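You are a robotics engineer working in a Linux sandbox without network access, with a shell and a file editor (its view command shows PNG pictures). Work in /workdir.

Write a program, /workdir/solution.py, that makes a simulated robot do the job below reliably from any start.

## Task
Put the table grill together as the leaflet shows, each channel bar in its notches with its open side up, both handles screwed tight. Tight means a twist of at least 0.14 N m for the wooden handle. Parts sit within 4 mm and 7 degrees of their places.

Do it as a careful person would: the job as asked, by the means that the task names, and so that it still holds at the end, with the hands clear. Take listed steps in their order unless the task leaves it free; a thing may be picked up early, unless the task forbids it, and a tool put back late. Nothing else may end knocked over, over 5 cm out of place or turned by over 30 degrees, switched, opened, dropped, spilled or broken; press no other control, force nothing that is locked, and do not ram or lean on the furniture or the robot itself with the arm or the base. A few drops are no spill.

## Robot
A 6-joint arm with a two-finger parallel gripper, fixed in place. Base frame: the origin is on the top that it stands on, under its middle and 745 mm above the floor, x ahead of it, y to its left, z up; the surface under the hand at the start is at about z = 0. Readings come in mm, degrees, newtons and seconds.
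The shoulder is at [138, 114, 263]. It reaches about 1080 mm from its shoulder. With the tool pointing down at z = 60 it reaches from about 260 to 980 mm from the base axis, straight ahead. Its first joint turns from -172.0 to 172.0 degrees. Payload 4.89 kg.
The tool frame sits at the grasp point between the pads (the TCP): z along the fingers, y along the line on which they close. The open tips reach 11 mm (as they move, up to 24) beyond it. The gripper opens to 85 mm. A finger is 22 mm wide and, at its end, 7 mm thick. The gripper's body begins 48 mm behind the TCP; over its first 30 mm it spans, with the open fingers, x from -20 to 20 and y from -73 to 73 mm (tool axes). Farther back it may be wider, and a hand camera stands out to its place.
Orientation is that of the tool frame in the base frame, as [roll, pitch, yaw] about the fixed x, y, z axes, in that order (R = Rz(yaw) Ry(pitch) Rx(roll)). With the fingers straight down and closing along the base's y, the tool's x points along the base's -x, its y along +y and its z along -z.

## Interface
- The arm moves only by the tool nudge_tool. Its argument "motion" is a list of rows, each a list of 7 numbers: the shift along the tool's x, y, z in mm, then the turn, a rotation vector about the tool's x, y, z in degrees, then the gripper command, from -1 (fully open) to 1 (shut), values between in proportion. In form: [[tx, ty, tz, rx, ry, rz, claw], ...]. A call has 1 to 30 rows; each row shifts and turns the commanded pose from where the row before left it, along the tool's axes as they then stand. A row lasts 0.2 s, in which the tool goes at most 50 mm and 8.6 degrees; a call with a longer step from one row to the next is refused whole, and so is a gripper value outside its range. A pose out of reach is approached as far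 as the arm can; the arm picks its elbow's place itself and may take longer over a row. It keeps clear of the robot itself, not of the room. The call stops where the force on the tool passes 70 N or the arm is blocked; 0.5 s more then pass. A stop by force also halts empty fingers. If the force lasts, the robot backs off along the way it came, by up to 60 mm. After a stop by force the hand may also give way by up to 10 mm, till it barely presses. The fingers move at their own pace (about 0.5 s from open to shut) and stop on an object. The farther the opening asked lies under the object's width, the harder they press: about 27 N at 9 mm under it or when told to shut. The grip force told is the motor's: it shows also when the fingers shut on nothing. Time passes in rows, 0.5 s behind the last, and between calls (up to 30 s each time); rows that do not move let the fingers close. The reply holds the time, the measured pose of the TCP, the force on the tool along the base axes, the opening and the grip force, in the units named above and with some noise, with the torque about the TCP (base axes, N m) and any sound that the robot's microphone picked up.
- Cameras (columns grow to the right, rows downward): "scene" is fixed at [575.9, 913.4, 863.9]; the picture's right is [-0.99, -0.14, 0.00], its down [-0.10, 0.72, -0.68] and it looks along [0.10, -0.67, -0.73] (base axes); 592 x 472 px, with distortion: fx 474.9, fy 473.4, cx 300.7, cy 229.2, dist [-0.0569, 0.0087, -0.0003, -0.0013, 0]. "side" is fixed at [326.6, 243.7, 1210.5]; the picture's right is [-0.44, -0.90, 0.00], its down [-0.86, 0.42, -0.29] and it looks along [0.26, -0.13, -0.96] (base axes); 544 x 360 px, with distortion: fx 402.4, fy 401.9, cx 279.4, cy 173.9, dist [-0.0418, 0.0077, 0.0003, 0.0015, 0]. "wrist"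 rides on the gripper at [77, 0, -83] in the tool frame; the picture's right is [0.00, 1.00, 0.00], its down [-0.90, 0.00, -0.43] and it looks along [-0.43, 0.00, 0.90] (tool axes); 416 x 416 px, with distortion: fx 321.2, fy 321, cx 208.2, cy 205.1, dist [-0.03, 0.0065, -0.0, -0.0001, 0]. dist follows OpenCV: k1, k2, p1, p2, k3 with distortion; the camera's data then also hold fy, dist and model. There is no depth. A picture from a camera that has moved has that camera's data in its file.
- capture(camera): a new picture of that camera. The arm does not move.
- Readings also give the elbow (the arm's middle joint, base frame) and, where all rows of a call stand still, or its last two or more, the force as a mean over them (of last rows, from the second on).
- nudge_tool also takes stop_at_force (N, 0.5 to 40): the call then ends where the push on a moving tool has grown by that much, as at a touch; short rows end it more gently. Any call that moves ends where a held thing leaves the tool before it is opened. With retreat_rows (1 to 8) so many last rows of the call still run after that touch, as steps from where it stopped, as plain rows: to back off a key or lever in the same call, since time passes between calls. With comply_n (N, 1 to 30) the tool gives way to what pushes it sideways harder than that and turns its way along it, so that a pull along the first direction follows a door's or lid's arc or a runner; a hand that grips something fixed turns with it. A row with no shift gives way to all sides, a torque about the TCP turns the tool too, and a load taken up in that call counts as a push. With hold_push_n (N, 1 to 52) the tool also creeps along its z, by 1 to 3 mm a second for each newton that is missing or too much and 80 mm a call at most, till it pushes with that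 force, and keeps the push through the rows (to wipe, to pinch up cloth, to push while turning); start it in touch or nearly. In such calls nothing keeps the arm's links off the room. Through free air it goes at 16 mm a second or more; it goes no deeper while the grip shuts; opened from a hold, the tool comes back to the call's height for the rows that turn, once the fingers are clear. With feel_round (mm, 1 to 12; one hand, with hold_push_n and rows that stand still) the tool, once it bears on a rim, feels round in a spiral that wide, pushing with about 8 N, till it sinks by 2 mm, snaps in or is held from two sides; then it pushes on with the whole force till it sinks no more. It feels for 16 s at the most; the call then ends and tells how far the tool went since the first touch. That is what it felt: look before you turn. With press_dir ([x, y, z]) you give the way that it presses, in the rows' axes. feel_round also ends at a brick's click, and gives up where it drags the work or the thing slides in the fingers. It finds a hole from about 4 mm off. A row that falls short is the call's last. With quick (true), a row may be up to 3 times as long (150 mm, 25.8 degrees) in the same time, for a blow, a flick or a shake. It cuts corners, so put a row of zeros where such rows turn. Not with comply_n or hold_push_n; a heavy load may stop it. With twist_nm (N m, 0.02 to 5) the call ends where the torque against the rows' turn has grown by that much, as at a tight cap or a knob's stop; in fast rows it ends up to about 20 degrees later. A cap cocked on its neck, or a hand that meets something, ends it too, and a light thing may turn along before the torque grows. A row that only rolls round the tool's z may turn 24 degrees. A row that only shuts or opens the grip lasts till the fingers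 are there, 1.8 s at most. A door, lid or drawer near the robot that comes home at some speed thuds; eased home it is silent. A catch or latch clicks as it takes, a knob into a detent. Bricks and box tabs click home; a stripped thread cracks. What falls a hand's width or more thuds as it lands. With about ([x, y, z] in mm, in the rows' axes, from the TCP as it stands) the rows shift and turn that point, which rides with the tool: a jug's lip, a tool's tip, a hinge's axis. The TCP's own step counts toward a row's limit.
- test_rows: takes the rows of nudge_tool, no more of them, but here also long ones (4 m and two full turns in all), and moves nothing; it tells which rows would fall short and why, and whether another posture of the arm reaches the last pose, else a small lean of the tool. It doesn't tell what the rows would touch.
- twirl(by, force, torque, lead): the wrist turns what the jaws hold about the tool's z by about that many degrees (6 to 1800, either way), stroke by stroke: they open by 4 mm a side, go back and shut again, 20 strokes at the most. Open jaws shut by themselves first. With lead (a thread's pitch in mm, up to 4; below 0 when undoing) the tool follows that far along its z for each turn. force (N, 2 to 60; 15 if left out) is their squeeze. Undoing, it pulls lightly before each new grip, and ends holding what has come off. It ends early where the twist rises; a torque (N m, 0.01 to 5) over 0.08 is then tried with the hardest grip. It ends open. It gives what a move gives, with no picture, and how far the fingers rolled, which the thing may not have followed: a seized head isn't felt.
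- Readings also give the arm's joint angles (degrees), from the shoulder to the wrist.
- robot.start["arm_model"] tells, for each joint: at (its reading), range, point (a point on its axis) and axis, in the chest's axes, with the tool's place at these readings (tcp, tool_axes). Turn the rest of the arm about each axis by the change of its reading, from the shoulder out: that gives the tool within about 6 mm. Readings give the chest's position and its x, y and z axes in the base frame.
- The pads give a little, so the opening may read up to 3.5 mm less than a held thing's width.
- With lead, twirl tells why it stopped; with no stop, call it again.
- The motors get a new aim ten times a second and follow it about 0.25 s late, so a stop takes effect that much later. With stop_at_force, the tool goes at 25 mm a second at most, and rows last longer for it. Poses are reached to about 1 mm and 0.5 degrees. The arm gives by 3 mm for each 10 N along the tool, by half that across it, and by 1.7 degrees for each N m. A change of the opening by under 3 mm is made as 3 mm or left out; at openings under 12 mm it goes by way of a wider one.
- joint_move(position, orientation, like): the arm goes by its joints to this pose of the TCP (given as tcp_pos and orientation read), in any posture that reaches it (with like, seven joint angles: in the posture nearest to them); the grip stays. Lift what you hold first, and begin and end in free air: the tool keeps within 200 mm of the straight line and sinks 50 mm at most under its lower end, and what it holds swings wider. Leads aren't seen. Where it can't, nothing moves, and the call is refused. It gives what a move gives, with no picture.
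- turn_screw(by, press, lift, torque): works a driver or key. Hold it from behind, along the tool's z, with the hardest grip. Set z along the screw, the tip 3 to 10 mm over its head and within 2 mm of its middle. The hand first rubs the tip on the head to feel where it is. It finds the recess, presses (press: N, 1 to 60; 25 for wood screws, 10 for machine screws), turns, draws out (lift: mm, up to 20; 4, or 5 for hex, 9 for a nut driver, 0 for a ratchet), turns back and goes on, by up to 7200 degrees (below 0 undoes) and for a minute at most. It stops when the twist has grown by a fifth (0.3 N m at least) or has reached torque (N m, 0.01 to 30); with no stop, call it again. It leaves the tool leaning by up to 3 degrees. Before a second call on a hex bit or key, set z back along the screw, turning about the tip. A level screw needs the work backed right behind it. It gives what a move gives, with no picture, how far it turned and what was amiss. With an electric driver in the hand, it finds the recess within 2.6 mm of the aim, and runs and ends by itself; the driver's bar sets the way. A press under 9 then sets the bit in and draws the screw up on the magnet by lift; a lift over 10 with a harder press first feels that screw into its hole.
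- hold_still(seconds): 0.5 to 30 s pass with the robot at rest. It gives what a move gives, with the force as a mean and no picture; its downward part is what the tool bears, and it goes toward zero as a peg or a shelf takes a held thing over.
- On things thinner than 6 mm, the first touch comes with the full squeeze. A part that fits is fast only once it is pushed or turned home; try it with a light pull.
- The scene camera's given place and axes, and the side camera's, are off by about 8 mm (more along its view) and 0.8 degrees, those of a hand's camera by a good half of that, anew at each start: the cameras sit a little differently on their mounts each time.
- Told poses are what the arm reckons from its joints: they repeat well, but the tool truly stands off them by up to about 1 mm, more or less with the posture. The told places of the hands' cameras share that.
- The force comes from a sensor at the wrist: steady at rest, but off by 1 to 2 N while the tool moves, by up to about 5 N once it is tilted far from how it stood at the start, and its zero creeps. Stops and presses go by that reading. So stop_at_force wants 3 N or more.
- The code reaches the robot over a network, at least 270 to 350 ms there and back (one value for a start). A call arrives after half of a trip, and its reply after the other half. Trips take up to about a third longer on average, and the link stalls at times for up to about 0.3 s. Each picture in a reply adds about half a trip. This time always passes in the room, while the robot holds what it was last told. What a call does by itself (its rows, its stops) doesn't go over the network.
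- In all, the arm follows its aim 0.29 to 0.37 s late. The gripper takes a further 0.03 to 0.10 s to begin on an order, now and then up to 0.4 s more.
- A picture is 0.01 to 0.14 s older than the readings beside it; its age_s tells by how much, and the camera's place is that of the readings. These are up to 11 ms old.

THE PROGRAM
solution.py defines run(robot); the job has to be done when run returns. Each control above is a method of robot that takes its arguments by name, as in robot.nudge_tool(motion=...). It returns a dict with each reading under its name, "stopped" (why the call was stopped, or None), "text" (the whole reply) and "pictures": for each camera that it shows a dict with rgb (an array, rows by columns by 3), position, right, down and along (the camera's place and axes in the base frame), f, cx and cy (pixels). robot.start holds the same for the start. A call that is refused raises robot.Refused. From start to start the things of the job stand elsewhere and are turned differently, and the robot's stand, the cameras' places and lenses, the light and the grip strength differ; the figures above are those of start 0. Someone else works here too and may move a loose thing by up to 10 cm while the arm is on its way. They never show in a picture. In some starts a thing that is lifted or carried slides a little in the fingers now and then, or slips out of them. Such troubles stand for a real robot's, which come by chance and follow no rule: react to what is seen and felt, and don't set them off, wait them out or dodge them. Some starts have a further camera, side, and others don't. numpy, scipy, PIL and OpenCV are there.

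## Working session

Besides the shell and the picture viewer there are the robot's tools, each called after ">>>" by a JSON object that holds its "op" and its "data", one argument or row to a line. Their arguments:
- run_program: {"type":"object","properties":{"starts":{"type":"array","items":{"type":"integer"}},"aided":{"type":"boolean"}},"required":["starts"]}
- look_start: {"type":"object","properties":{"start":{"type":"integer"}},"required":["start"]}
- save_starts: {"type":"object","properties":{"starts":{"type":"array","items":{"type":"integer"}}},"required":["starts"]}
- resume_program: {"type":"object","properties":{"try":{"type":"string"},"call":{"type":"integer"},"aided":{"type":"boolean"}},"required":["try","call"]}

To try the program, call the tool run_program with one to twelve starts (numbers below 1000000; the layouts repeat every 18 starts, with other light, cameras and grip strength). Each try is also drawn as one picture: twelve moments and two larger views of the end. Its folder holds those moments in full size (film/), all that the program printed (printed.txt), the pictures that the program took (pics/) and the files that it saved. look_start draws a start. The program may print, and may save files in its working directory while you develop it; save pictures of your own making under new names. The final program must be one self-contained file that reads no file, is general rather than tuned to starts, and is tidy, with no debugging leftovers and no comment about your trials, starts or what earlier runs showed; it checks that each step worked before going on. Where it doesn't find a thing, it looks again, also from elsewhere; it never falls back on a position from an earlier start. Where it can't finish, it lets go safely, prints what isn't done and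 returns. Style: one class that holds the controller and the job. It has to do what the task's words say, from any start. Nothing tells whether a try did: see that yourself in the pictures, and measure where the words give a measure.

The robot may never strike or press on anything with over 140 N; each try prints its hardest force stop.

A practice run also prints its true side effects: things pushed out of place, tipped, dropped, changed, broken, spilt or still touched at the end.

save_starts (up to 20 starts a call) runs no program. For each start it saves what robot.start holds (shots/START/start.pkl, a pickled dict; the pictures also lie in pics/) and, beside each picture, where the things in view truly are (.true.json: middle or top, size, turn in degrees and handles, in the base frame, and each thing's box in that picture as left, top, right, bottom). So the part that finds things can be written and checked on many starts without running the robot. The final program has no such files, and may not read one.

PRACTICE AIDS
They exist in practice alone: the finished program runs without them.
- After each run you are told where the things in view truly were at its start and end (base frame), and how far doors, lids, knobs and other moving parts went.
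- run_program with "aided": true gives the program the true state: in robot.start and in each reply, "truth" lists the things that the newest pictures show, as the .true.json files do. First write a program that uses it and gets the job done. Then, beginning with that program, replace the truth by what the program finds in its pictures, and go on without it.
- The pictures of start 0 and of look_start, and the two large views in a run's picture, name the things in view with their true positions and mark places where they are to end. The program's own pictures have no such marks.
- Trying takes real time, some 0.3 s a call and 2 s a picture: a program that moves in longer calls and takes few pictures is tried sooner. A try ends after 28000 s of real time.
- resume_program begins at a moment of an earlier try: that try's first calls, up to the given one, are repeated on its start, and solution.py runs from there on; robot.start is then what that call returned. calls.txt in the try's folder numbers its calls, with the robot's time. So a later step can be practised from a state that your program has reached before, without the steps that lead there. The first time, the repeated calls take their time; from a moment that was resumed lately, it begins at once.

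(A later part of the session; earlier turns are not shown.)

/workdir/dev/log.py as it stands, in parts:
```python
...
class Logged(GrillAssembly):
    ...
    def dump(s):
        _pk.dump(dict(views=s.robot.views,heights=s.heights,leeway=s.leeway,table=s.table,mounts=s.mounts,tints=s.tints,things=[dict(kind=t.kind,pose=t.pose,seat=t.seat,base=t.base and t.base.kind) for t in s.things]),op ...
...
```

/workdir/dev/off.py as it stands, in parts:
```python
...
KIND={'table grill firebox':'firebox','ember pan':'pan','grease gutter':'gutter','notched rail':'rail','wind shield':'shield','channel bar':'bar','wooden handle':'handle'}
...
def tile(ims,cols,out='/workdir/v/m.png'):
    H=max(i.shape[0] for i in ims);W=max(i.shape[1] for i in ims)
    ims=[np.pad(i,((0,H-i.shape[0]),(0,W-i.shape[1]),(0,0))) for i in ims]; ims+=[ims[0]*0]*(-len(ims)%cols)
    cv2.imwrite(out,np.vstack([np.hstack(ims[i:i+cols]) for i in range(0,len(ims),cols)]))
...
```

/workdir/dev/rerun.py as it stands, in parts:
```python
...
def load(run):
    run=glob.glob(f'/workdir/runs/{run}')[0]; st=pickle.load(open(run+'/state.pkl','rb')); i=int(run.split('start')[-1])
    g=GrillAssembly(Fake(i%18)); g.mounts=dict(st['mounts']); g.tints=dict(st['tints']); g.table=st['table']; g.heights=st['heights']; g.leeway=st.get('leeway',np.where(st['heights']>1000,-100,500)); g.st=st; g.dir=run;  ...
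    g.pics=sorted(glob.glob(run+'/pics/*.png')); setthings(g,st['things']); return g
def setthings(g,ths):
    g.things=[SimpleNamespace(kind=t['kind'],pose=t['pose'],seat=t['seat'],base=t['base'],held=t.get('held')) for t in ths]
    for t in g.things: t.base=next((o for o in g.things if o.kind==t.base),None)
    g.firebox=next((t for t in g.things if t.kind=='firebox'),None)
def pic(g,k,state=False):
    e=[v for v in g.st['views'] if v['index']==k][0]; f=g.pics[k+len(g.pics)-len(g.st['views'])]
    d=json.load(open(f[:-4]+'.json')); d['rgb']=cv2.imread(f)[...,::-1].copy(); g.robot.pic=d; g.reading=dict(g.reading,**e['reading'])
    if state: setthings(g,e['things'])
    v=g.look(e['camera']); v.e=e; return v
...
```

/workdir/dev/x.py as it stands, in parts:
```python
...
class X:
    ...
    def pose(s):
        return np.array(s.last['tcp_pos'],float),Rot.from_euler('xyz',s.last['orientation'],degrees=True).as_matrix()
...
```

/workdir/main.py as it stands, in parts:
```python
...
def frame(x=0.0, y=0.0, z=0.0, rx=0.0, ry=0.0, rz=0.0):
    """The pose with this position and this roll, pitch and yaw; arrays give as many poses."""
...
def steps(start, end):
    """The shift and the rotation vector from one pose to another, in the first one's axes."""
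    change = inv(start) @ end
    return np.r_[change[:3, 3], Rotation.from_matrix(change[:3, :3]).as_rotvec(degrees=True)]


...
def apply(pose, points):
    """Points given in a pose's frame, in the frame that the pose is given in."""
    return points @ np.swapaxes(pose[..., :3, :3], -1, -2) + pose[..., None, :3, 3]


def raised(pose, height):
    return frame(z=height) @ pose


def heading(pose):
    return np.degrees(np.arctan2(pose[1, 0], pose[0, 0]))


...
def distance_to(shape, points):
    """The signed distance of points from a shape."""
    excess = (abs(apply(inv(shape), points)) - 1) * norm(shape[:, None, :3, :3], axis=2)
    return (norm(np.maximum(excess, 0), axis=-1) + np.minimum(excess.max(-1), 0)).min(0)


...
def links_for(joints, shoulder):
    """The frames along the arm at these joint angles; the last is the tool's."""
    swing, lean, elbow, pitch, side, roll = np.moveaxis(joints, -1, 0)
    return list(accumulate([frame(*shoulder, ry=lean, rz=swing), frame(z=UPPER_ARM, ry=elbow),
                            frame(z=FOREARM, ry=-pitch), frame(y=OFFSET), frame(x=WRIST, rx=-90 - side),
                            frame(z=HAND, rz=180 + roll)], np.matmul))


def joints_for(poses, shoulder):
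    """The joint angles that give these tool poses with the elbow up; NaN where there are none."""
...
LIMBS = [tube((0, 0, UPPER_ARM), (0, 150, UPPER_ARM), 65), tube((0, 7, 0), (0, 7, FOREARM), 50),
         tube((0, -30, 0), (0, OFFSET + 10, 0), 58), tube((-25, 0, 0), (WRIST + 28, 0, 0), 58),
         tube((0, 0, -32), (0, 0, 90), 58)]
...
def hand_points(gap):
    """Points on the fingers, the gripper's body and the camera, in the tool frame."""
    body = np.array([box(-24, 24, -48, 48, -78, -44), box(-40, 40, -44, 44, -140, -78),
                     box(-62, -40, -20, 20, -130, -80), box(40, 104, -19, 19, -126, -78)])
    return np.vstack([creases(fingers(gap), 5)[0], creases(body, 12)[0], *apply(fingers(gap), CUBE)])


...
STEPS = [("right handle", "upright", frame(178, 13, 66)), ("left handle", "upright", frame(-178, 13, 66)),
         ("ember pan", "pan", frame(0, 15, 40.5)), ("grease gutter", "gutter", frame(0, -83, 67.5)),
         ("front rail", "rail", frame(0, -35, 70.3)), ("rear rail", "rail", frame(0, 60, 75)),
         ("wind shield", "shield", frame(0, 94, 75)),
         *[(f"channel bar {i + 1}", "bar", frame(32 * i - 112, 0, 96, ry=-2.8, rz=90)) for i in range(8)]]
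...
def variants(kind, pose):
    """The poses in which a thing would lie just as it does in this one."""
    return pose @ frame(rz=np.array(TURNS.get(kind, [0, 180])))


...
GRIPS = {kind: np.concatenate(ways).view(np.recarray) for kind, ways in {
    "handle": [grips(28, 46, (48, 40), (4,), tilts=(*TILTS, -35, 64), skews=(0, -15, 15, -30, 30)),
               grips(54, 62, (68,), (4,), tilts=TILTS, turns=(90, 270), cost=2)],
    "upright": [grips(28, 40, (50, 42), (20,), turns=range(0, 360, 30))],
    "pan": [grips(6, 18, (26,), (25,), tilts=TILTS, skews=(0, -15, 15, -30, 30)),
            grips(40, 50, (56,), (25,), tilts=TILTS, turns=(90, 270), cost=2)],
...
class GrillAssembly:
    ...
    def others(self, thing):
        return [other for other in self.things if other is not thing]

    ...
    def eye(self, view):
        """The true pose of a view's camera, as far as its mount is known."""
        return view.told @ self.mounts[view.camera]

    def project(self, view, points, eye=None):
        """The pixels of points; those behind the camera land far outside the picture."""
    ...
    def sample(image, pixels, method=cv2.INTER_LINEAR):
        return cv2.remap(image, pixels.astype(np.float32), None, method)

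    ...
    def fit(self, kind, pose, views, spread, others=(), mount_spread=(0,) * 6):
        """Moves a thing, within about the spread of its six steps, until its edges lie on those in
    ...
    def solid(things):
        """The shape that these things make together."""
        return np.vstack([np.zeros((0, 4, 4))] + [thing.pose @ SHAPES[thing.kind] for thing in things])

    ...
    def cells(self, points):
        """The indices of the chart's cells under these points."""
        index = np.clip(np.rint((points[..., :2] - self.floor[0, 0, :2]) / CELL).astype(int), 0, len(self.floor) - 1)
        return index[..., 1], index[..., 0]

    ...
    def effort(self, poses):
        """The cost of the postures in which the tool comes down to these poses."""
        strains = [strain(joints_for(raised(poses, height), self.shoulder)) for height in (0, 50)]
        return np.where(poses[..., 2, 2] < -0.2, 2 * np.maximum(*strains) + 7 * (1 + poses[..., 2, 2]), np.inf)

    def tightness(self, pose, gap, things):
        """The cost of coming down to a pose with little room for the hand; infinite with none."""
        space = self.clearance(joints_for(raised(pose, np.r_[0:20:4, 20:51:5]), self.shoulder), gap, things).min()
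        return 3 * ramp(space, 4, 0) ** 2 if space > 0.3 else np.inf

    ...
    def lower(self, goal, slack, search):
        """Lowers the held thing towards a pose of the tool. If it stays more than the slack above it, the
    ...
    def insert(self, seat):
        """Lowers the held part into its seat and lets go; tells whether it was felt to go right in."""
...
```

View /workdir/v/m.png

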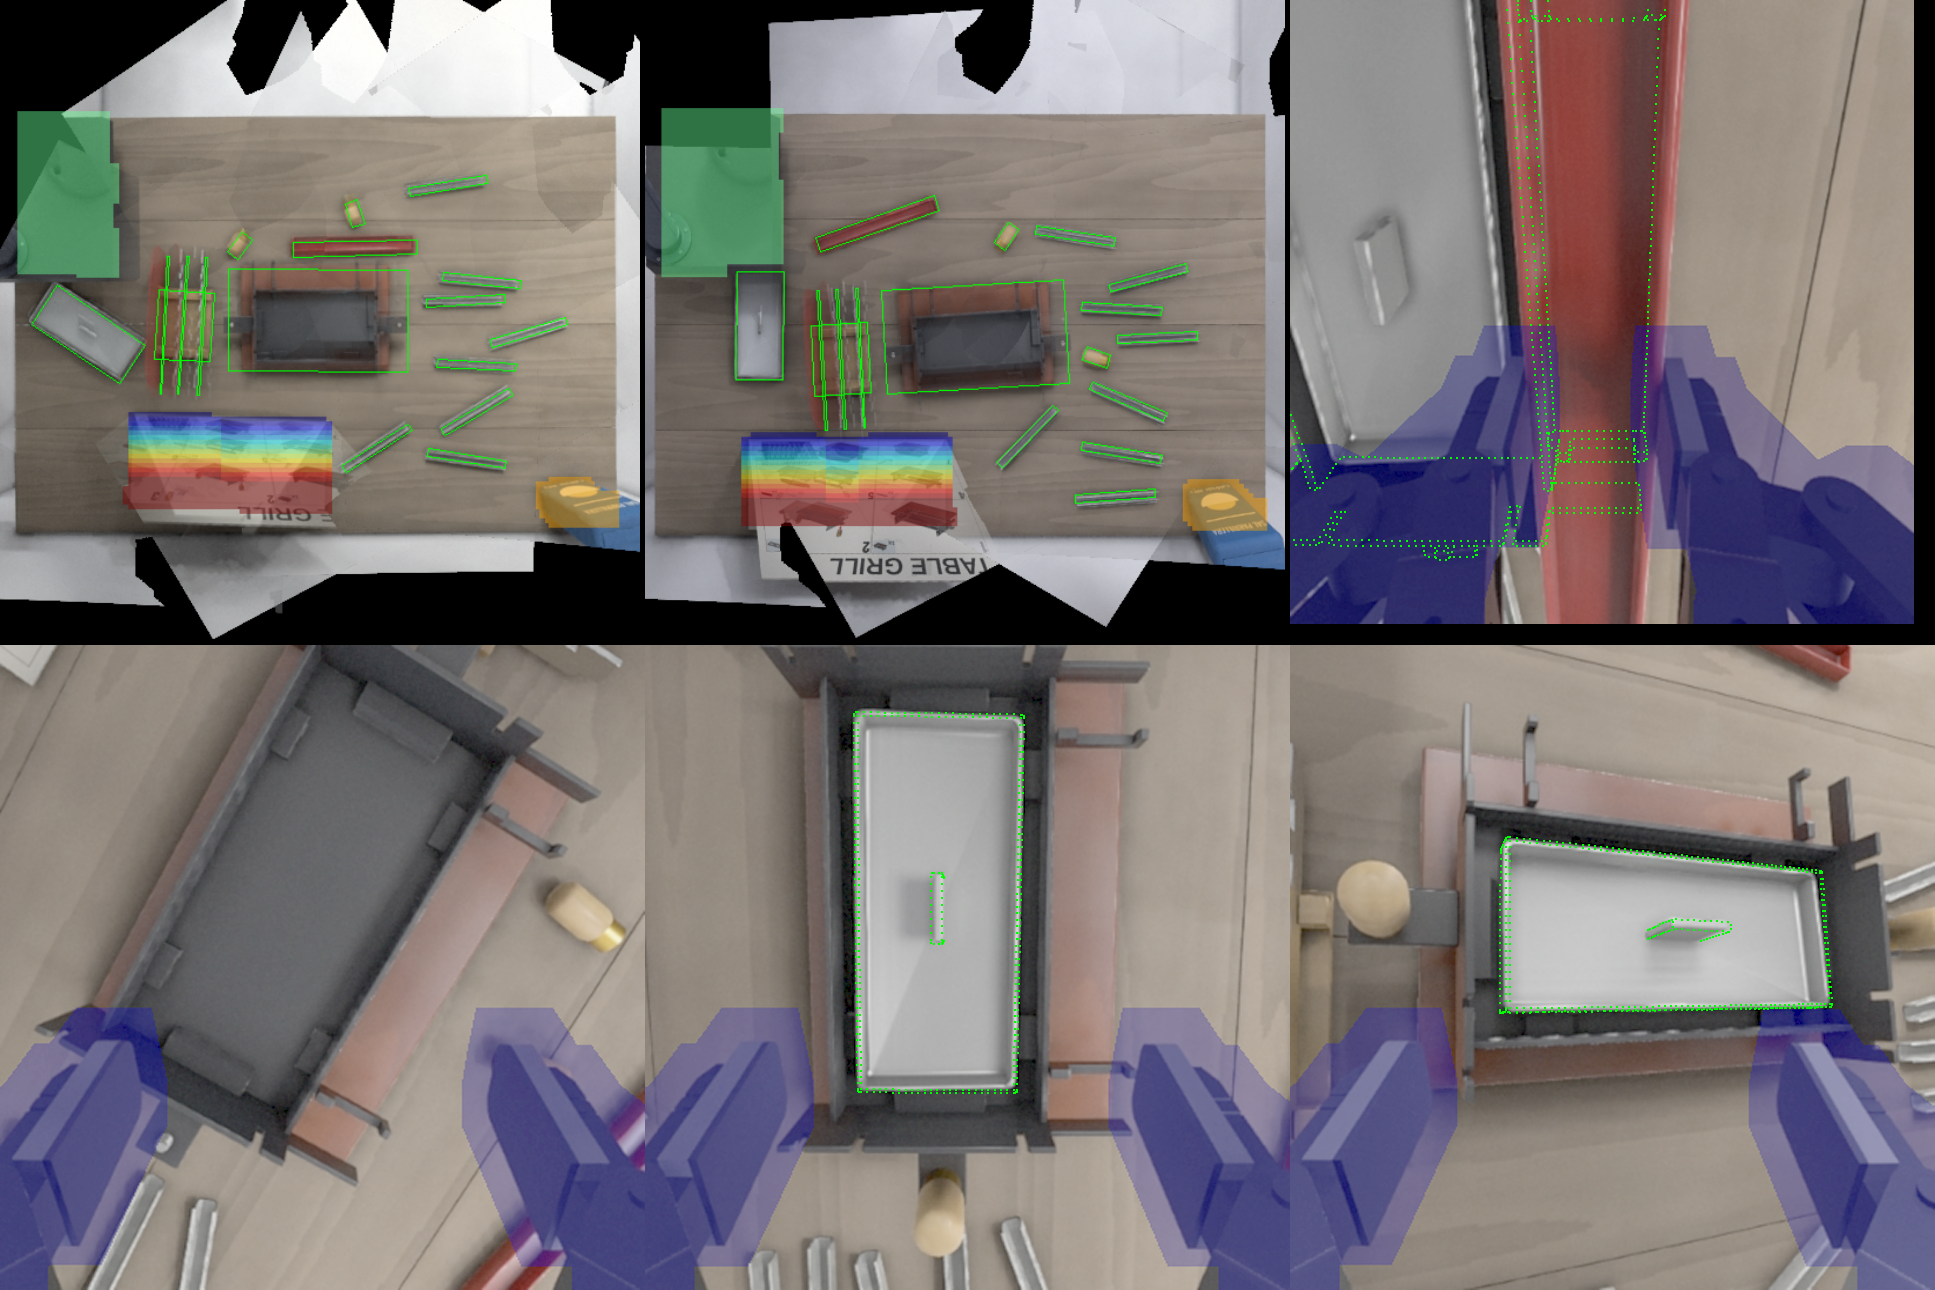

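```bash
cd /workdir && grep -h -B1 -A3 "> insert False" runs/019*/log.txt | grep -v "fit firebox\|insert False\|^--\|ADVANCE\|REVIEW" | cut -c1-150; echo; grep -A12 "> is_seated False" runs/019_start0/log.txt | cut -c1-200 | head -12; grep -h "lowered \(rail\|shield\|gutter\)" runs/019*/log.txt | awk '{gsub(/[][]/," "); printf "%s %s | ", substr($5,1,2), $8}'; echo; grep -h "lowered bar" runs/019*/log.txt | awk '{gsub(/[][]/," "); printf "%s ", $8}'
```

```text
[335 822s p64]    lowered rail [-0.3 -1.1  2.2 -0.5 -0.4 -0.1]
[344 836s p66]    fit rail 2 q=0.46 moved [ 0.  -6.3 -3.6 -4.2  1.1 -0. ] ERR [-1.3 -5.5 -1.5] 0.2 tilt 0
[344 836s p66]  -> is_seated False
[504 1092s p112]    lowered rail [-0.7  0.5  2.3  0.  -0.2  0.1]
[513 1107s p114]    fit rail 2 q=0.66 moved [-1.2 -1.3 -4.1 -0.   0.2 -0.2] ERR [-1.  -0.7 -1.5] -0.4 tilt 0
[471 1078s p99]    lowered rail [ 0.8  0.6  2.9 -0.1 -0.2  0. ]
[480 1093s p101]    fit rail 2 q=0.67 moved [-2.  -1.  -2.7 -0.3  0.   0. ] ERR [-0.1 -0.5  0.5] 0.1 tilt 0
[454 1017s p114]    lowered pan [ 0.8  1.6  2.3 -0.1  1.2 -0.1]
[463 1032s p116]    fit pan 2 q=0.50 moved [ 2.  -0.  -2.4  0.6 -0.1  0.2] ERR [ 1.2 -0.1  0.5] -0.3 tilt 0
[176 532s p32]    lowered pan [ 0.3 -0.2  3.9 -0.3  0.4  0. ]
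[185 548s p34]    fit pan 2 q=0.46 moved [ 0.1 -0.7  1.4 -1.7 -0.5  0.8] ERR [ 1.  -1.8  1.7] 0.3 tilt 4
[185 548s p34]  -> is_seated False
[561 1273s p122]    lowered bar [ 0.2  0.2  2.6 -0.1  0.  -0.2]
[570 1288s p124]    fit bar 2 q=0.63 moved [-0.2 -0.5 -0.5  0.8  0.2  0.2] ERR [-0.8 -1.1  2.1] 0.3 tilt 3
[185 523s p34]    lowered pan [ 0.4  0.2  3.8 -0.   0.2  0.4]
[194 538s p36]    fit pan 2 q=0.55 moved [-0.7  0.  -4.   0.5 -0.8  0.2] ERR [0.6 0.2 0.3] 0.6 tilt 0
[295 739s p54]    lowered shield [-0.2  0.1  2.6 -0.2 -0.1  0. ]
[304 754s p56]    fit shield 2 q=0.68 moved [-0.4  0.2 -4.  -0.3  0.3  0.3] ERR [-0.   0.3 -1.9] 0.2 tilt 0
[168 495s p32]    lowered pan [-0.  -0.3  3.8 -0.2  0.2  0. ]
[177 509s p34]    fit pan 2 q=0.51 moved [ 0.2  2.3 -1.2  3.4 -0.5 -0.4] ERR [ 1.2  0.6 -1. ] -0.1 tilt 4
[177 509s p34]  -> is_seated False
[953 1737s p205]    lowered bar [-0.1 -0.7  2.4 -0.   0.1  0.3]
[962 1752s p207]    fit bar 2 q=0.52 moved [-0.5  0.6 -1.   0.  -0.7 -0.2] ERR [-0.   0.   1.5] 0.4 tilt 3
[980 1792s p210]    lowered bar [ 0.  -0.3  5.4 -0.1  0.  -0.1]
[989 1807s p212]    fit bar 2 q=0.53 moved [-1.   1.3 -4.   0.4  0.3  0.3] ERR [-0.5  0.5  1.4] 0.4 tilt 3
[173 516s p32]    lowered pan [-1.2  0.4  3.5  0.5  0.4 -0.4]
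[182 530s p34]    fit pan 2 q=0.48 moved [ 1.6 -0.1 -0.1 -0.1 -0.1  0. ] ERR [ 0.1  0.8 -0.1] 0.4 tilt 4

[344 836s p66]  -> is_seated False
[344 836s p66]  -> advance False
[344 836s p66] ADVANCE rail
[346 836s p66]   plan rail 2 cost 0.0 x 0 z 38 tilt 0 mis [0. 0. 0.] open 16 q [ -0.  22. 118. 138.  86. -41.] [  1.  22. 119. 141.  90. -39.] 0.0s
[346 836s p66] PICK rail[557.6 151.3  69. ]
[349 843s p67]    fit rail 1 q=0.58 moved [-0.  -1.7  0.  -0.   0.   0.2] ERR [-1.4 -7.2 -1.5] 0.4 tilt 0
[351 848s p67]    shut 4.0 24.1 [5.9, -10.6, 0.0]
[352 850s p67]    nudge_tool ['stop_at_force=10'] row 4: PUSH [561.0, 146.4, 110.6] F [0.2, 0.6, -0.1] [-0.26, 0.12, -0.03] gap 4.0   
[352 850s p67] !! pick RuntimeError('something holds it down')
[352 850s p67] !! advance RuntimeError('something holds it down')
[352 850s p67] FREE_HAND
[353 852s p67]    nudge_tool ['stop_at_force=12'] row 4: PUSH [561.3, 146.4, 107.4] F [-0.7, 0.0, 0.7] [0.01, -0.03, -0.01] gap 4.0   
gu 0.3 | gu 0.6 | ra 2.2 | ra -1.2 | ra -0.2 | sh -0.6 | gu 0.5 | ra 2.3 | ra -0.3 | sh -0. | gu -0. | gu 0.1 | gu 0.4 | ra 2.9 | ra -0.2 | sh -0.2 | gu 0.4 | ra -0.3 | ra 0.2 | sh 0.4 | gu 0.5 | ra -0.8 | ra -0.1 | sh -0.6 | gu 0.5 | ra -0.1 | ra -0.2 | sh -0.2 | gu 0.6 | ra -0.1 | ra -0.4 | sh 2.6 | gu 0.4 | ra 1.9 | ra -0.1 | sh 0.1 | gu 0.6 | ra -0. | ra 0.2 | sh -0.3 | gu 0.8 | ra -0.4 | ra -0. | sh 0.2 | gu 0.4 | ra -0.1 | ra 0.1 | sh 0.5 | gu 0. | gu 0.3 | gu 0.3 | ra -0.5 | ra -0.6 | sh 0.3 | 
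1.6 0.1 -0. -0.1 0.5 0.3 0.5 0.2 0.3 -0.2 -0.3 -0.2 0.2 1.8 1.5 0.1 -0. 4.5 0.3 0.3 0. 0.2 0.1 0.3 0.5 -0.3 0.2 -0.3 0.3 -0.5 -0.1 0.8 -0.1 -0.3 0. 0.3 -0. 0.2 0.6 0.3 0.2 0.8 -0.1 0.2 0.1 2.6 1.2 0.1 1.3 0.1 0.1 -0. -0.2 0.1 0.1 0.1 1.3 0.3 0. 0.6 0. -0. -0.2 0. 0.2 0.4 1.9 0.2 -0.1 0.3 0.1 1. -0.1 0.2 0.3 0.3 0. -0. 0.1 0.1 -0.2 1.5 0.5 -0.1 0. 0.1 0.2 -0.1 -0.1 -0.5 29.7 2.4 5.4 -0.2 0.4 2. 0.1 -0.1 -0.1 0.1 0.5 0.1 0.2 0.2 0.2 
```

```bash
cd /workdir && cat > dev/slips.py <<'E'
import sys,re,glob,pickle,numpy as np
K={'pan':'ember pan','gutter':'grease gutter','rail':'notched rail','shield':'wind shield','bar':'channel bar','handle':'wooden handle','upright':'wooden handle'}
for d in sorted(x for a in sys.argv[1:] for x in glob.glob(f'/workdir/runs/{a}*')):
    L=open(d+'/log.txt').read().split('\n'); st=pickle.load(open(d+'/state.pkl','rb')); V={v['index']:v for v in st['views']}; n=0
    for i,l in enumerate(L):
        if 'PICK' in l: pk=l; n+=1
        if 'nudge_tool' in l and ('slid' in l.lower() or 'left' in l or 'slip' in l or 'heard' in l) and 'feel_round' not in l and 'shut' not in l:
            kind=re.search(r'PICK (\w+)',pk)[1]; pos=np.array([float(x) for x in re.findall(r'-?\d+\.\d*',pk.split('PICK')[1])][:2]); p=int(re.search(r' p(\d+)\]',l)[1])
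            bef=[t for k in V if k<=p and k>p-25 for t in V[k]['truth'] or [] if t['name']==K[kind]]
            new=[t for k in V if p<k<p+14 for t in V[k]['truth'] or [] if t['name']==K[kind] and not any(np.linalg.norm(np.subtract(t['centre'],b['centre']))<1.5 and t['tilt']==b['tilt'] for b in bef)]
            tcp=re.search(r'\[(-?\d+\.\d+), (-?\d+\.\d+), (-?\d+\.\d+)\] F',l)
            print(d.split('/')[-1],f'pick#{n}',kind,pos,'tcp',tcp.groups(),'dt',int(l.split()[1][:-1])-int(pk.split()[1][:-1]),'->',[(t['centre'],t['tilt']) for t in new[:1]])
E
python3 dev/slips.py 017 018 019; grep -h -B1 "!! .*slipped" runs/019_start{1,7}/log.txt | head -2 | cut -c1-420
```

```text
017_start1 pick#6 bar [ 392.8 -528.2] tcp ('392.9', '-528.4', '49.1') dt 12 -> []
018_start10 pick#4 upright [461.   40.9] tcp ('460.7', '40.4', '85.9') dt 18 -> []
018_start12 pick#15 bar [ 867.5 -250.5] tcp ('867.8', '-251.1', '78.2') dt 17 -> [([867.0, -249.0, 8.0], 0)]
018_start12 pick#17 bar [ 867.  -243.6] tcp ('853.9', '-241.5', '201.5') dt 18 -> [([861.0, -242.0, 8.0], 0)]
018_start12 pick#18 bar [ 843.3 -342.9] tcp ('843.9', '-342.6', '203.0') dt 18 -> [([848.0, -384.0, 8.0], 180)]
018_start8 pick#6 pan [ 249.  -208.5] tcp ('251.2', '-210.7', '79.1') dt 17 -> []
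018_start8 pick#22 bar [908.1 243.5] tcp ('908.4', '244.8', '214.1') dt 20 -> [([912.0, 244.0, 8.0], 0)]
018_start8 pick#24 bar [913.  238.2] tcp ('897.1', '225.7', '214.9') dt 26 -> [([919.0, 237.0, 8.0], 0)]
019_start1 pick#6 pan [ -88.4 -335.3] tcp ('-71.5', '-339.7', '94.3') dt 14 -> [([-93.0, -334.0, 21.0], 0)]
019_start1 pick#20 bar [ 763.5 -507.5] tcp ('763.8', '-507.2', '162.5') dt 23 -> [([769.0, -519.0, 10.0], 45)]
019_start14 pick#3 upright [461.1   1. ] tcp ('461.1', '0.5', '188.1') dt 26 -> [([502.0, -31.0, 14.0], 91)]
019_start14 pick#15 bar [ 498.6 -402.7] tcp ('499.1', '-402.7', '231.3') dt 21 -> [([496.0, -388.0, 9.0], 90)]
019_start17 pick#1 bar [ 830.2 -662. ] tcp ('883.4', '-648.2', '33.4') dt 20 -> [([840.0, -629.0, 8.0], 0)]
019_start17 pick#2 bar [ 838.4 -628.7] tcp ('808.0', '39.5', '110.5') dt 38 -> [([779.0, 40.0, 8.0], 0)]
019_start7 pick#16 bar [275.8 -74.4] tcp ('289.7', '-103.7', '58.3') dt 15 -> []
019_start7 pick#20 bar [  86.2 -286.5] tcp ('88.3', '-314.5', '61.8') dt 13 -> [([87.0, -289.0, 8.0], 0)]
[187 531s p33]    nudge_tool ['stop_at_force=10'] row 12: the held thing left the tool [-71.5, -339.7, 94.3] F [-0.4, 1.5, 1.4] [-0.16, -0.15, 0.13] gap 0.0   
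[187 531s p33] !! pick RuntimeError('it slipped out of the fingers')
```

```bash
cd /workdir/dev && cat > /tmp/d5.py <<'E'
import sys; sys.path.insert(0,'/workdir/dev')
from rerun import *
for r,k in [('019_start15',15),('019_start17',15)]:
    g=load(r); V=[v for v in g.st['views'] if v['index']>=k+1][0]; setthings(g,V['things'])
    t=min(g.things,key=lambda t:t.pose[1,3]); print(t.kind,t.pose[:3,3],heading(t.pose))
    W=GRIPS['bar']; c=W.cost+g.effort(t.pose@W.approach); o=np.argsort(c); print(np.isfinite(c).sum())
    n=0
    for i in o[:np.isfinite(c).sum()]:
        P=t.pose@W[i].approach; J=joints_for(raised(P,np.r_[0:20:4,20:51:5]),g.shoulder); ti=g.tightness(P,W[i].opening,g.things)
        if n<6 or np.isfinite(ti):
            L=links_for(J,g.shoulder); sp=[]
            for link,own in zip(L,[*LIMBS,hand_points(W[i].opening)]):
                p=apply(link,own).reshape(-1,3); sp.append((round((p[:,2]-g.heights[g.cells(p)]).min()),round(g.leeway[g.cells(p)].min()),round(distance_to(g.solid(g.things),p).min())))
            print(round(c[i],1),round(ti,1),J[0].round(),'x',W[i].hold[0,3].round(),sp)
        n+=1
        if n>300: break
E
python3 /tmp/d5.py | cut -c1-200 | awk 'NR<14 || /^bar/{c=0} {c++; if (c<14) print}'; grep -c test_rows ../runs/019_start15/log.txt; grep test_rows ../runs/019_start15/log.txt | head -3;  grep "plan" ../runs/019_start15/log.txt | head -5 | cut -c1-200
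```

```text
bar [ 874.29 -587.21    0.  ] 172.0425339097429
874
1.0 inf [-48.  80.  30. 134.  71. 143.] x 12.0 [(275, 350, 174), (-82, 100, 138), (-123, 60, 93), (137, 80, 81), (110, 100, 94), (10, 80, 7)]
1.0 inf [-48.  80.  30. 134.  71. -37.] x 12.0 [(275, 350, 174), (-82, 100, 138), (-123, 60, 93), (137, 80, 81), (110, 100, 94), (10, 80, 7)]
1.2 inf [-49.  76.  38. 138.  71. 143.] x 32.0 [(303, 350, 202), (-69, 100, 145), (-122, 70, 93), (137, 90, 82), (110, 100, 97), (10, 80, 7)]
1.2 inf [-49.  76.  38. 138.  71. -37.] x 32.0 [(303, 350, 202), (-69, 100, 145), (-122, 70, 93), (137, 90, 82), (110, 100, 97), (10, 80, 7)]
1.4 inf [-48.  81.  22. 119.  77. 142.] x 28.0 [(264, 360, 163), (-6, 90, 146), (-94, 60, 117), (172, 80, 104), (123, 100, 107), (10, 80, 7)]
1.4 inf [-48.  81.  22. 119.  77. -38.] x 28.0 [(264, 360, 163), (-6, 90, 146), (-94, 60, 117), (172, 80, 104), (123, 100, 107), (10, 80, 7)]
bar [ 832.06 -662.22    0.  ] 4.893511355824886
604
2.2 inf [-58.  83.  25. 128.  57. 123.] x -35.0 [(251, 310, 150), (-134, 10, 121), (-146, -10, 118), (126, -30, 110), (97, -10, 89), (10, -10, 7)]
2.4 inf [-59.  83.  31. 137.  51. 125.] x -37.0 [(254, 300, 153), (-165, 10, 112), (-173, -10, 91), (97, -30, 83), (84, -10, 83), (10, -10, 7)]
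2.5 inf [-55.  81.  27. 129.  68. 136.] x -32.0 [(264, 320, 163), (-74, 40, 128), (-124, 10, 130), (142, 0, 121), (109, 20, 98), (10, 0, 7)]
2.5 inf [-55.  81.  27. 129.  68. -44.] x -32.0 [(264, 320, 163), (-74, 40, 128), (-124, 10, 130), (142, 0, 121), (109, 20, 98), (10, 0, 7)]
2.6 inf [-57.  81.  26. 122.  64. -59.] x -57.0 [(268, 310, 167), (-106, 20, 140), (-118, -10, 146), (156, -30, 140), (110, -10, 103), (10, -10, 7)]
2.6 inf [-57.  81.  26. 122.  64. 121.] x -57.0 [(268, 310, 167), (-106, 20, 140), (-118, -10, 146), (156, -30, 140), (110, -10, 103), (10, -10, 7)]
0
[50 94s p16]   plan bar 130 NONE 10.8s
[100 191s p32]   plan bar 136 NONE 10.2s
[150 288s p48]   plan bar 126 NONE 10.6s
[204 386s p64]   plan handle 240 cost 1.0 x -15 z 29 tilt 38 mis [ 0. -0. -0.] open 40 q [-70.  24. 147. 146.  61.  46.] [ -41.   31.  132.  123.   53. -144.] 0.4s
[269 488s p81]   plan handle 240 cost 1.0 x -12 z 30 tilt -30 mis [ 0. -0. -0.] open 40 q [ -65.   22.  149.  153.   65. -127.] [-12.  47.  93.  82. 101.  -6.] 0.2s
```

```bash
cd /workdir/dev && cat > /tmp/d6.py <<'E'
import sys; sys.path.insert(0,'/workdir/dev')
from rerun import *
G=[frame(),frame(z=4,rx=4.6),frame(z=4,rx=-4.6),frame(z=4,ry=2),frame(z=4,ry=-2),frame(z=8)]
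for r,k,kind,lab in [('9',34,'pan','bad'),('2',34,'pan','bad'),('5',34,'pan','bad'),('3',36,'pan','ok'),('14',116,'pan','ok'),('0',66,'rail','ok'),('1',114,'rail','ok'),('14',101,'rail','ok'),('15',101,'rail','ok'),('15',116,'pan','ok'),('16',34,'pan','?'),('3',56,'shield','ok'),('2',124,'bar','ok'),('7',207,'bar','ok'),('7',212,'bar','ok'),('6',56,'shield','?'),('5',56,'shield','?')]:
    g=load('019_start'+r)
    try: vs=[pic(g,k-1,True),pic(g,k,True)]
    except Exception: continue
    c=[t for t in g.things if t.kind==kind and t.base is g.firebox and t.seat is None]
    if not c: continue
    t=c[0]; seat=min([v for s in STEPS if s[1]==kind for v in variants(kind,g.firebox.pose@s[2])],key=lambda v:norm(steps(v,t.pose)))
    tr=min([x for x in vs[1].e['truth'] if KIND.get(x['name'])==kind],key=lambda x:norm(x['centre']-t.pose[:3,3]))
    out=[]
    for h in G:
        p,q=g.fit(kind,seat@h,vs,[2,1,0.7,0.5,0.3,0.3],g.others(t)); e=steps(seat,p); out.append(f'{q:.2f}(z{e[2]:.1f} r{e[3]:.1f} p{e[4]:.1f})')
    print(r,kind,'z',tr['centre'][2],'t',tr['tilt'],*out)
E
python3 /tmp/d6.py
```

```text
9 pan z 65.0 t 4 0.46(z0.7 r-0.0 p0.1) 0.45(z3.9 r4.0 p-0.0) 0.43(z3.7 r-4.5 p0.2) 0.48(z3.3 r-0.1 p2.0) 0.47(z4.1 r-0.3 p-2.0) 0.46(z7.0 r-0.5 p0.1)
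5 pan z 65.0 t 4 0.48(z1.6 r1.1 p0.1) 0.53(z3.8 r4.3 p-0.1) 0.47(z4.9 r-4.0 p0.0) 0.47(z3.5 r0.6 p1.7) 0.51(z4.5 r0.9 p-1.6) 0.46(z6.1 r0.4 p-0.3)
0 rail z 87.0 t 0 0.62(z-0.7 r0.2 p-0.1) 0.53(z3.3 r4.1 p0.1) 0.46(z3.9 r-3.7 p0.0) 0.54(z3.4 r0.0 p2.0) 0.55(z2.9 r-0.1 p-1.7) 0.49(z6.5 r-0.3 p0.2)
1 rail z 87.0 t 0 0.62(z-1.7 r-0.1 p0.1) 0.48(z1.6 r4.4 p0.0) 0.43(z4.0 r-4.0 p-0.2) 0.49(z2.4 r-0.0 p2.2) 0.53(z3.3 r-0.7 p-1.8) 0.44(z6.8 r-0.7 p-0.1)
14 rail z 87.0 t 0 0.69(z-1.1 r-0.3 p0.0) 0.55(z1.8 r4.0 p0.0) 0.51(z2.4 r-3.6 p-0.0) 0.55(z2.9 r-0.2 p2.0) 0.55(z1.8 r-0.2 p-1.7) 0.47(z6.0 r0.1 p0.1)
15 pan z 61.0 t 0 0.26(z0.0 r-0.0 p0.0) 0.25(z4.0 r4.6 p0.0) 0.34(z4.0 r-4.6 p-0.0) 0.27(z4.0 r0.0 p2.0) 0.00(z4.0 r-0.0 p-2.0) 0.28(z8.0 r-0.0 p0.0)
16 pan z 65.0 t 4 0.44(z1.2 r-0.1 p-0.1) 0.43(z3.8 r4.6 p0.1) 0.46(z4.7 r-4.2 p-0.1) 0.45(z3.5 r-0.2 p1.8) 0.44(z3.5 r-0.2 p-1.5) 0.43(z6.9 r-0.3 p-0.1)
7 bar z 104.0 t 3 0.20(z0.2 r0.0 p0.0) 0.23(z4.1 r4.6 p0.0) 0.19(z4.3 r-4.5 p0.0) 0.23(z4.2 r0.0 p2.0) 0.22(z4.3 r0.1 p-2.0) 0.25(z8.0 r0.0 p0.0)
7 bar z 104.0 t 3 0.27(z-0.2 r0.0 p-0.0) 0.27(z3.8 r4.7 p-0.0) 0.27(z4.3 r-4.7 p0.0) 0.27(z4.5 r-0.1 p2.0) 0.26(z4.5 r-0.1 p-2.0) 0.27(z8.3 r-0.1 p0.0)
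```

```bash
cd /workdir/dev && cat > /tmp/d7.py <<'E'
import sys; sys.path.insert(0,'/workdir/dev')
from rerun import *
ims=[]
for r in ['018_start12','019_start14','019_start1']:
    g=load(r); n=0
    for e in g.st['views']:
        if e['camera']!='wrist': continue
        for t in e['truth']:
            if t['name']=='channel bar' and t['tilt']>30:
                v=pic(g,e['index']); c=np.array(t['centre']); d=norm(g.eye(v)[:3,3]-c); u,w=g.project(v,c[None])[0]
                if d<330 and 20<u<396 and 20<w<396 and n<6 and not any(x['held'] for x in e['things']):
                    im=cv2.getRectSubPix(v.lens['rgb'][...,::-1].copy(),(160,160),(float(u),float(w))); im=cv2.resize(im,None,fx=2,fy=2,interpolation=cv2.INTER_CUBIC); cv2.putText(im,f"{r[4:]} p{e['index']} t{t['tilt']} d{d:.0f}",(3,15),0,0.5,(0,255,0),1); ims.append(im); n+=1
tile(ims,6)
E
python3 /tmp/d7.py
```

```text
(no output)
```

View /workdir/v/m.png

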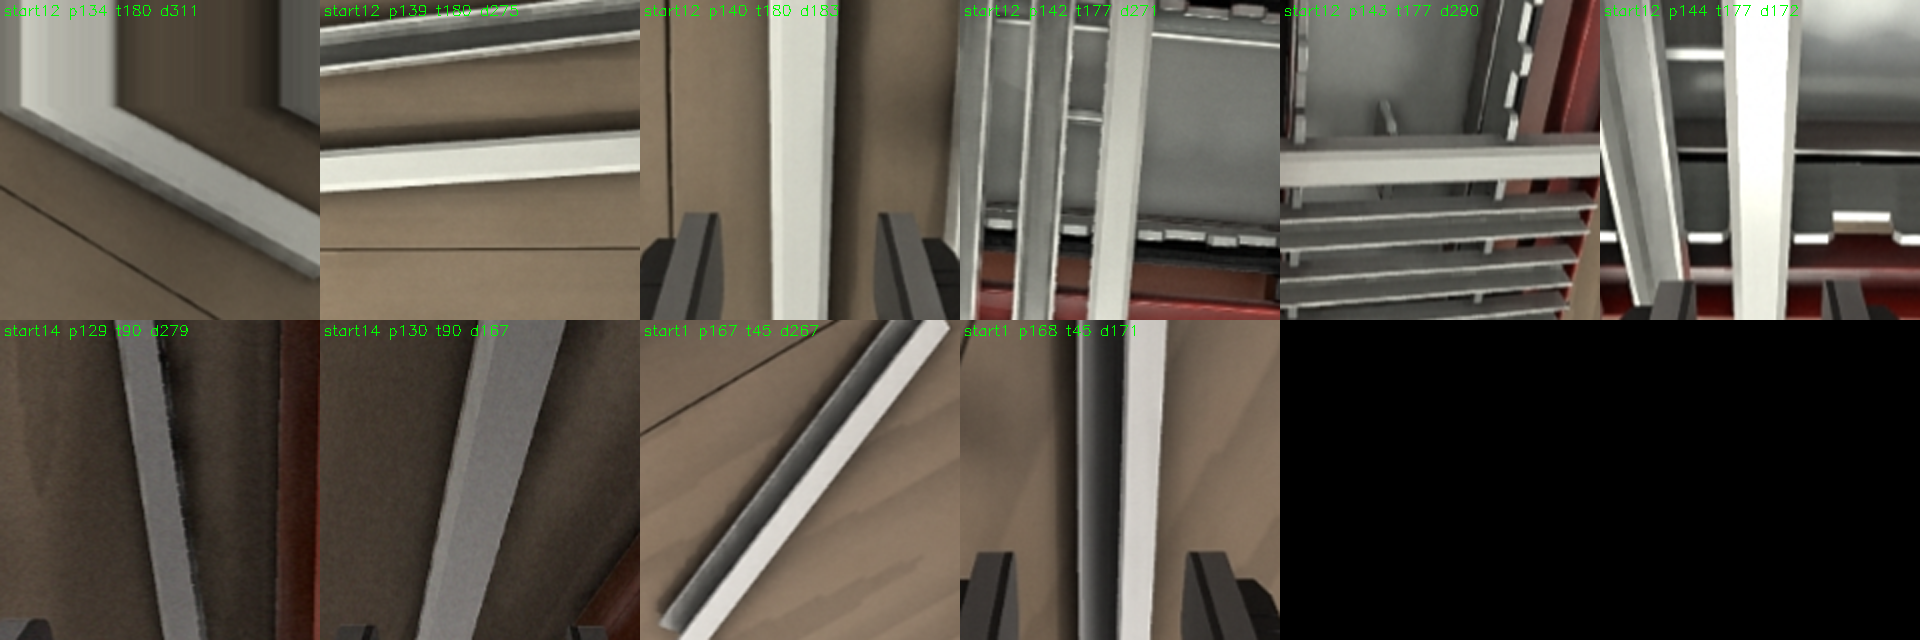

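```bash
cd /workdir/dev && cat > /tmp/d8.py <<'E'
import sys,re; sys.path.insert(0,'/workdir/dev')
from rerun import *
def score(g,pose,v):
    x,y=np.meshgrid(np.arange(-75,76,3.),np.arange(-10,10.1,0.5)); px=g.project(v,apply(pose,np.dstack([x,y,0*x+16]))); seen=g.sample(v.clear,px,cv2.INTER_NEAREST).all(0)
    if seen.sum()<5: return np.nan
    p=np.median(g.sample(v.shades[...,0].copy(),px,cv2.INTER_CUBIC)[:,seen],axis=1)
    return min((q[:10].max()-q[8:15].min()) if 0 else max(q[i]-q[i:i+8].min() for i in range(0,10)) for q in (p,p[::-1])), min(q[1:9].max()-np.median(q[10:17]) for q in (p,p[::-1]))
rows=[]
for d in sorted(glob.glob('/workdir/runs/019*')+glob.glob('/workdir/runs/018_start12')+glob.glob('/workdir/runs/018_start[48]')):
    g=load(d.split('/')[-1]); L=open(d+'/log.txt').read().split('\n'); V={v['index']:v for v in g.st['views']}
    for i,l in enumerate(L):
        m=re.search(r'p(\d+)\] +fit bar (\d) q=(\S+).*tilt (\d+)',l)
        if not m or float(m[3])<0.3: continue
        k=int(m[1]); what='find' if 'locate' in L[i-1] else 'seat' if m[2]=='2' else 'grasp' if 'PICK' in L[i-1] else None
        if not what or k+1 not in V or (what=='seat' and 'fit firebox' not in L[i-1]): continue
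        vs=[pic(g,j) for j in ([k-1,k] if what=='seat' else [k])]
        new=[t for t in V[k+1]['things'] if t['kind']=='bar' and not any(np.allclose(t['pose'],o['pose'],atol=1e-6) for o in V[k]['things'])]
        if what=='grasp': new=sorted([t for t in V[k]['things'] if t['kind']=='bar'],key=lambda t:norm(t['pose'][:3,3]-V[k]['reading']['tcp_pos']))[:1]
        if what=='seat': new=[t for t in V[k+1]['things'] if t['kind']=='bar' and t['seat'] is not None and sum(o['seat'] is not None and np.allclose(o['seat'],t['seat']) for o in V[k]['things'])==0]
        if len(new)!=1: continue
        s=np.array([score(g,new[0]['pose'],v) for v in vs],float); rows.append((what,int(m[4]),d[-10:],k,s))
for what in ('find','grasp','seat'):
    up=[(np.nanmax(r[4][:,1]),r[2],r[3]) for r in rows if r[0]==what and r[1]<10]; up.sort(); print(what,len(up),[(round(a,2),b,c) for a,b,c in up[:6]],'median',round(up[len(up)//2][0],2))
    print('   other',[(r[1],r[4][:,1].round(2).tolist()) for r in rows if r[0]==what and r[1]>=10])
E
python3 /tmp/d8.py 2>&1 | sed 's/np.float64//g'
```

```text
Traceback (most recent call last):
  File "/tmp/d8.py", line 21, in <module>
    s=np.array([score(g,new[0]['pose'],v) for v in vs],float); rows.append((what,int(m[4]),d[-10:],k,s))
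ValueError: setting an array element with a sequence. The requested array has an inhomogeneous shape after 1 dimensions. The detected shape was (2,) + inhomogeneous part.
```

```bash
cd /workdir/dev && sed -i 's/if seen.sum()<5: return np.nan/if seen.sum()<5: return np.nan,np.nan/' /tmp/d8.py && python3 /tmp/d8.py 2>&1 | sed 's/np.float64//g'
```

```text
/tmp/d8.py:23: RuntimeWarning: All-NaN slice encountered
  up=[(np.nanmax(r[4][:,1]),r[2],r[3]) for r in rows if r[0]==what and r[1]<10]; up.sort(); print(what,len(up),[(round(a,2),b,c) for a,b,c in up[:6]],'median',round(up[len(up)//2][0],2))
find 156 [((-0.97), '18_start12', 94), ((-0.58), '018_start8', 111), ((-0.47), '18_start12', 96), ((-0.1), '018_start4', 73), ((-0.05), '018_start8', 198), ((-0.04), '018_start8', 116)] median -0.24
   other [(180, [-0.02]), (45, [-0.22]), (90, [0.01])]
grasp 138 [((-1.22), '018_start4', 74), ((-0.37), '18_start12', 97), ((0.05), '018_start8', 181), ((0.15), '019_start0', 139), ((0.16), '018_start4', 84), ((0.2), '018_start8', 140)] median nan
   other [(180, [-0.12]), (177, [-0.27]), (45, [-0.54]), (90, [0.01])]
seat 115 [((-0.06), '018_start8', 115), ((-0.01), '19_start15', 141), ((0.0), '018_start8', 120), ((0.0), '19_start15', 151), ((0.03), '018_start8', 110), ((0.09), '19_start15', 171)] median nan
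   other [(177, [-0.1, -0.14])]
```

```bash
cd /workdir/dev && cat > /tmp/d9.py <<'E'
exec(open('/tmp/d8.py').read().split("for what in ('find'")[0].replace("rows.append((what,int(m[4]),d[-10:],k,s))","rows.append((what,int(m[4]),d[-10:],k,s,[strip(g,new[0]['pose'],v) for v in vs]))").replace("rows=[]","""rows=[]
def strip(g,pose,v):
    x,y=np.meshgrid(np.arange(-90,91,1.),np.arange(-16,16.1,0.5)); px=g.project(v,apply(pose,np.dstack([x,y,0*x+16]))); return g.sample(v.lens['rgb'][...,::-1].copy(),px,cv2.INTER_CUBIC),g.sample(v.clear,px,cv2.INTER_NEAREST),g.sample(v.shades[...,0].copy(),px,cv2.INTER_CUBIC),apply(inv(pose),g.eye(v)[None,:3,3])[0]
"""))
pickle.dump(rows,open('/tmp/rows.pkl','wb'))
ims=[]
for what in ('find','grasp','seat'):
    R=[r for r in rows if r[0]==what and r[1]<10 and np.isfinite(r[4][:,1]).any()]; R.sort(key=lambda r:np.nanmax(r[4][:,1])); print(what,len(R),[round(float(np.nanmax(r[4][:,1])),2) for r in R[:30]])
    for r in R[:12]:
        j=np.nanargmax(r[4][:,1]); im=cv2.resize(r[5][j][0],None,fx=1.7,fy=1.7); im=np.pad(im,((16,0),(0,4),(0,0))); cv2.putText(im,f"{what} {r[2][-8:]} p{r[3]} {r[4][j,1]:.2f} {r[5][j][3].round()}",(0,12),0,0.38,(0,255,0),1); ims.append(im)
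tile(ims,6)
E
python3 /tmp/d9.py
```

```text
find 127 [-0.97, -0.58, -0.56, -0.47, -0.24, -0.1, -0.05, -0.04, -0.01, 0.01, 0.09, 0.16, 0.21, 0.24, 0.25, 0.26, 0.28, 0.29, 0.3, 0.33, 0.36, 0.37, 0.37, 0.38, 0.4, 0.41, 0.41, 0.41, 0.42, 0.42]
grasp 116 [-1.22, -0.5, -0.37, -0.14, -0.05, -0.03, -0.01, 0.05, 0.15, 0.16, 0.18, 0.2, 0.21, 0.26, 0.31, 0.33, 0.33, 0.34, 0.36, 0.37, 0.38, 0.39, 0.4, 0.41, 0.41, 0.41, 0.42, 0.42, 0.43, 0.44]
seat 108 [-0.56, -0.07, -0.06, -0.01, -0.01, 0.0, 0.0, 0.01, 0.03, 0.09, 0.11, 0.12, 0.32, 0.36, 0.4, 0.4, 0.42, 0.42, 0.42, 0.42, 0.43, 0.45, 0.45, 0.45, 0.45, 0.45, 0.45, 0.45, 0.46, 0.46]
```

View /workdir/v/m.png

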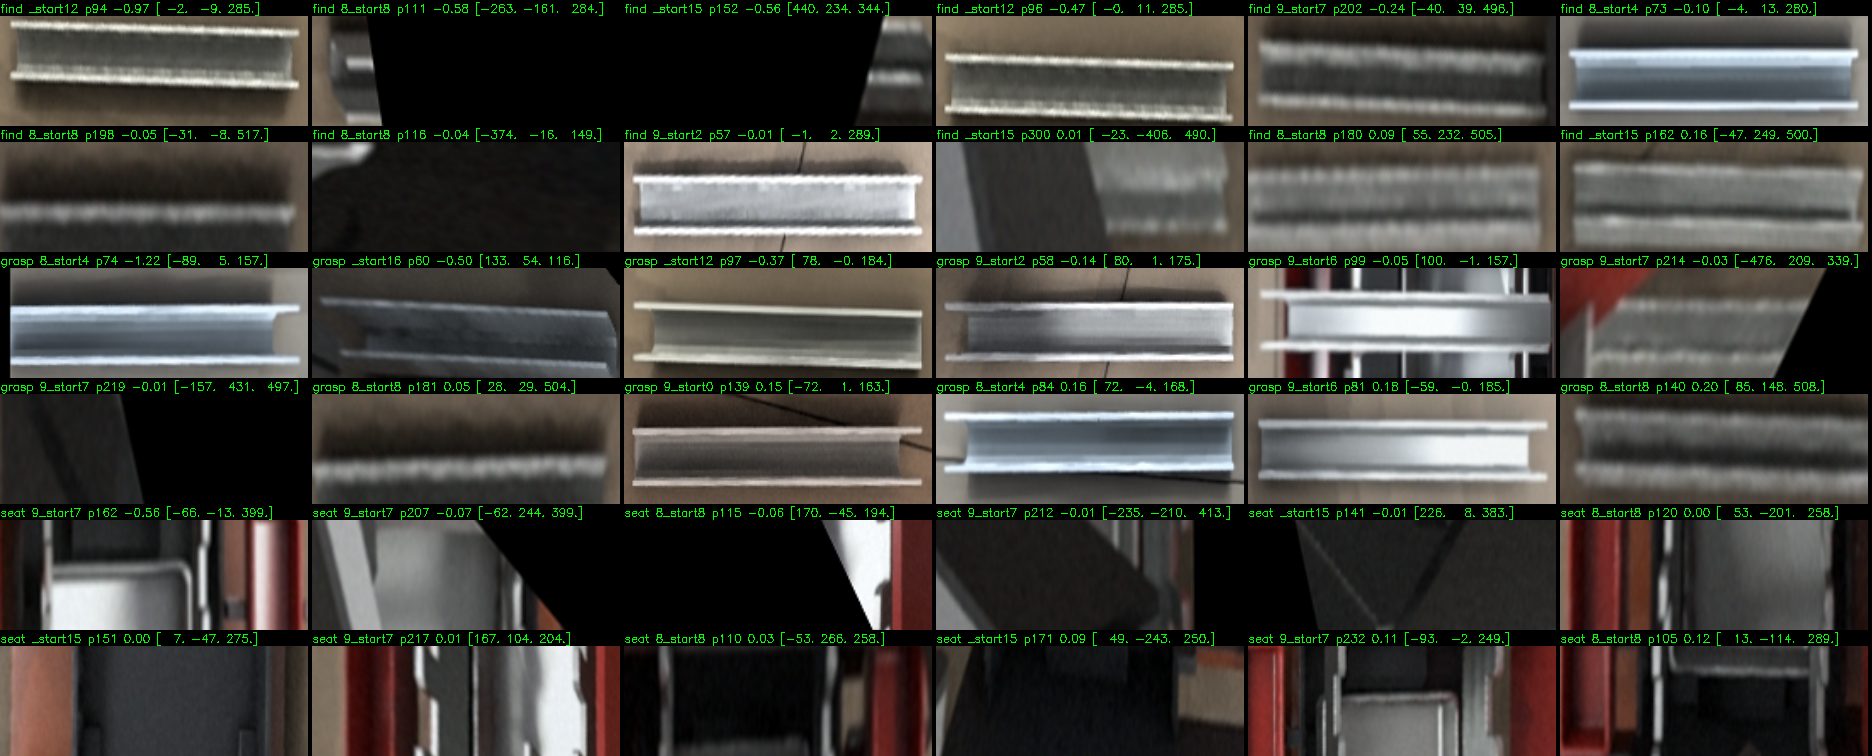

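```bash
cd /workdir/dev && sed -i "s#g.pics=sorted(glob.glob(run+'/pics/\*.png'))#g.pics=sorted(glob.glob(run+'/pics/*.png'),key=lambda f:int(f.split('/')[-1].split('_')[0]))#" rerun.py && python3 /tmp/d9.py >/dev/null && cat > /tmp/d10.py <<'E'
import pickle,numpy as np
from scipy.ndimage import grey_opening, maximum_filter1d
rows=pickle.load(open('/tmp/rows.pkl','rb'))
def sc(st):
    _,clear,sh,eye=st; sh=sh[:,15:165].reshape(65,10,15).mean(2); ok=clear[:,15:165].reshape(65,10,15).all((0,2))
    r=maximum_filter1d(sh-grey_opening(sh,(11,1)),3,axis=0); p=np.minimum(r[:-31],r[31:]).max(0)
    return np.median(p[ok]) if ok.any() else np.nan
for what in ('find','grasp','seat'):
    R=[(np.nanmax([sc(s) for s in r[5]]),r) for r in rows if r[0]==what]; R=[x for x in R if np.isfinite(x[0])]; R.sort(key=lambda x:x[0])
    print(what,len(R),[(round(float(a),2),r[2][-8:],r[3]) for a,r in R if r[1]<10][:8],'\n   other',[(r[1],round(float(a),2)) for a,r in R if r[1]>=10])
E
python3 /tmp/d10.py
```

```text
find 159 [(0.28, '9_start2', 57), (0.3, '8_start8', 202), (0.3, '8_start4', 17), (0.32, '_start16', 66), (0.33, '9_start6', 80), (0.36, '8_start8', 180), (0.36, '_start15', 268), (0.38, '_start15', 32)] 
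   other [(180, 0.0), (90, 0.01), (45, 0.03)]
grasp 142 [(0.01, '8_start8', 181), (0.22, '8_start8', 107), (0.23, '8_start8', 102), (0.35, '9_start2', 58), (0.37, '9_start6', 91), (0.45, '8_start4', 64), (0.45, '_start16', 60), (0.47, '9_start9', 112)] 
   other [(177, 0.0), (180, 0.01), (90, 0.01), (45, 0.03)]
seat 116 [(0.27, '8_start8', 105), (0.29, '9_start7', 162), (0.32, '9_start6', 64), (0.35, '9_start6', 102), (0.35, '9_start6', 59), (0.35, '9_start6', 69), (0.35, '8_start8', 115), (0.36, '9_start5', 88)] 
   other [(177, 0.01)]
```

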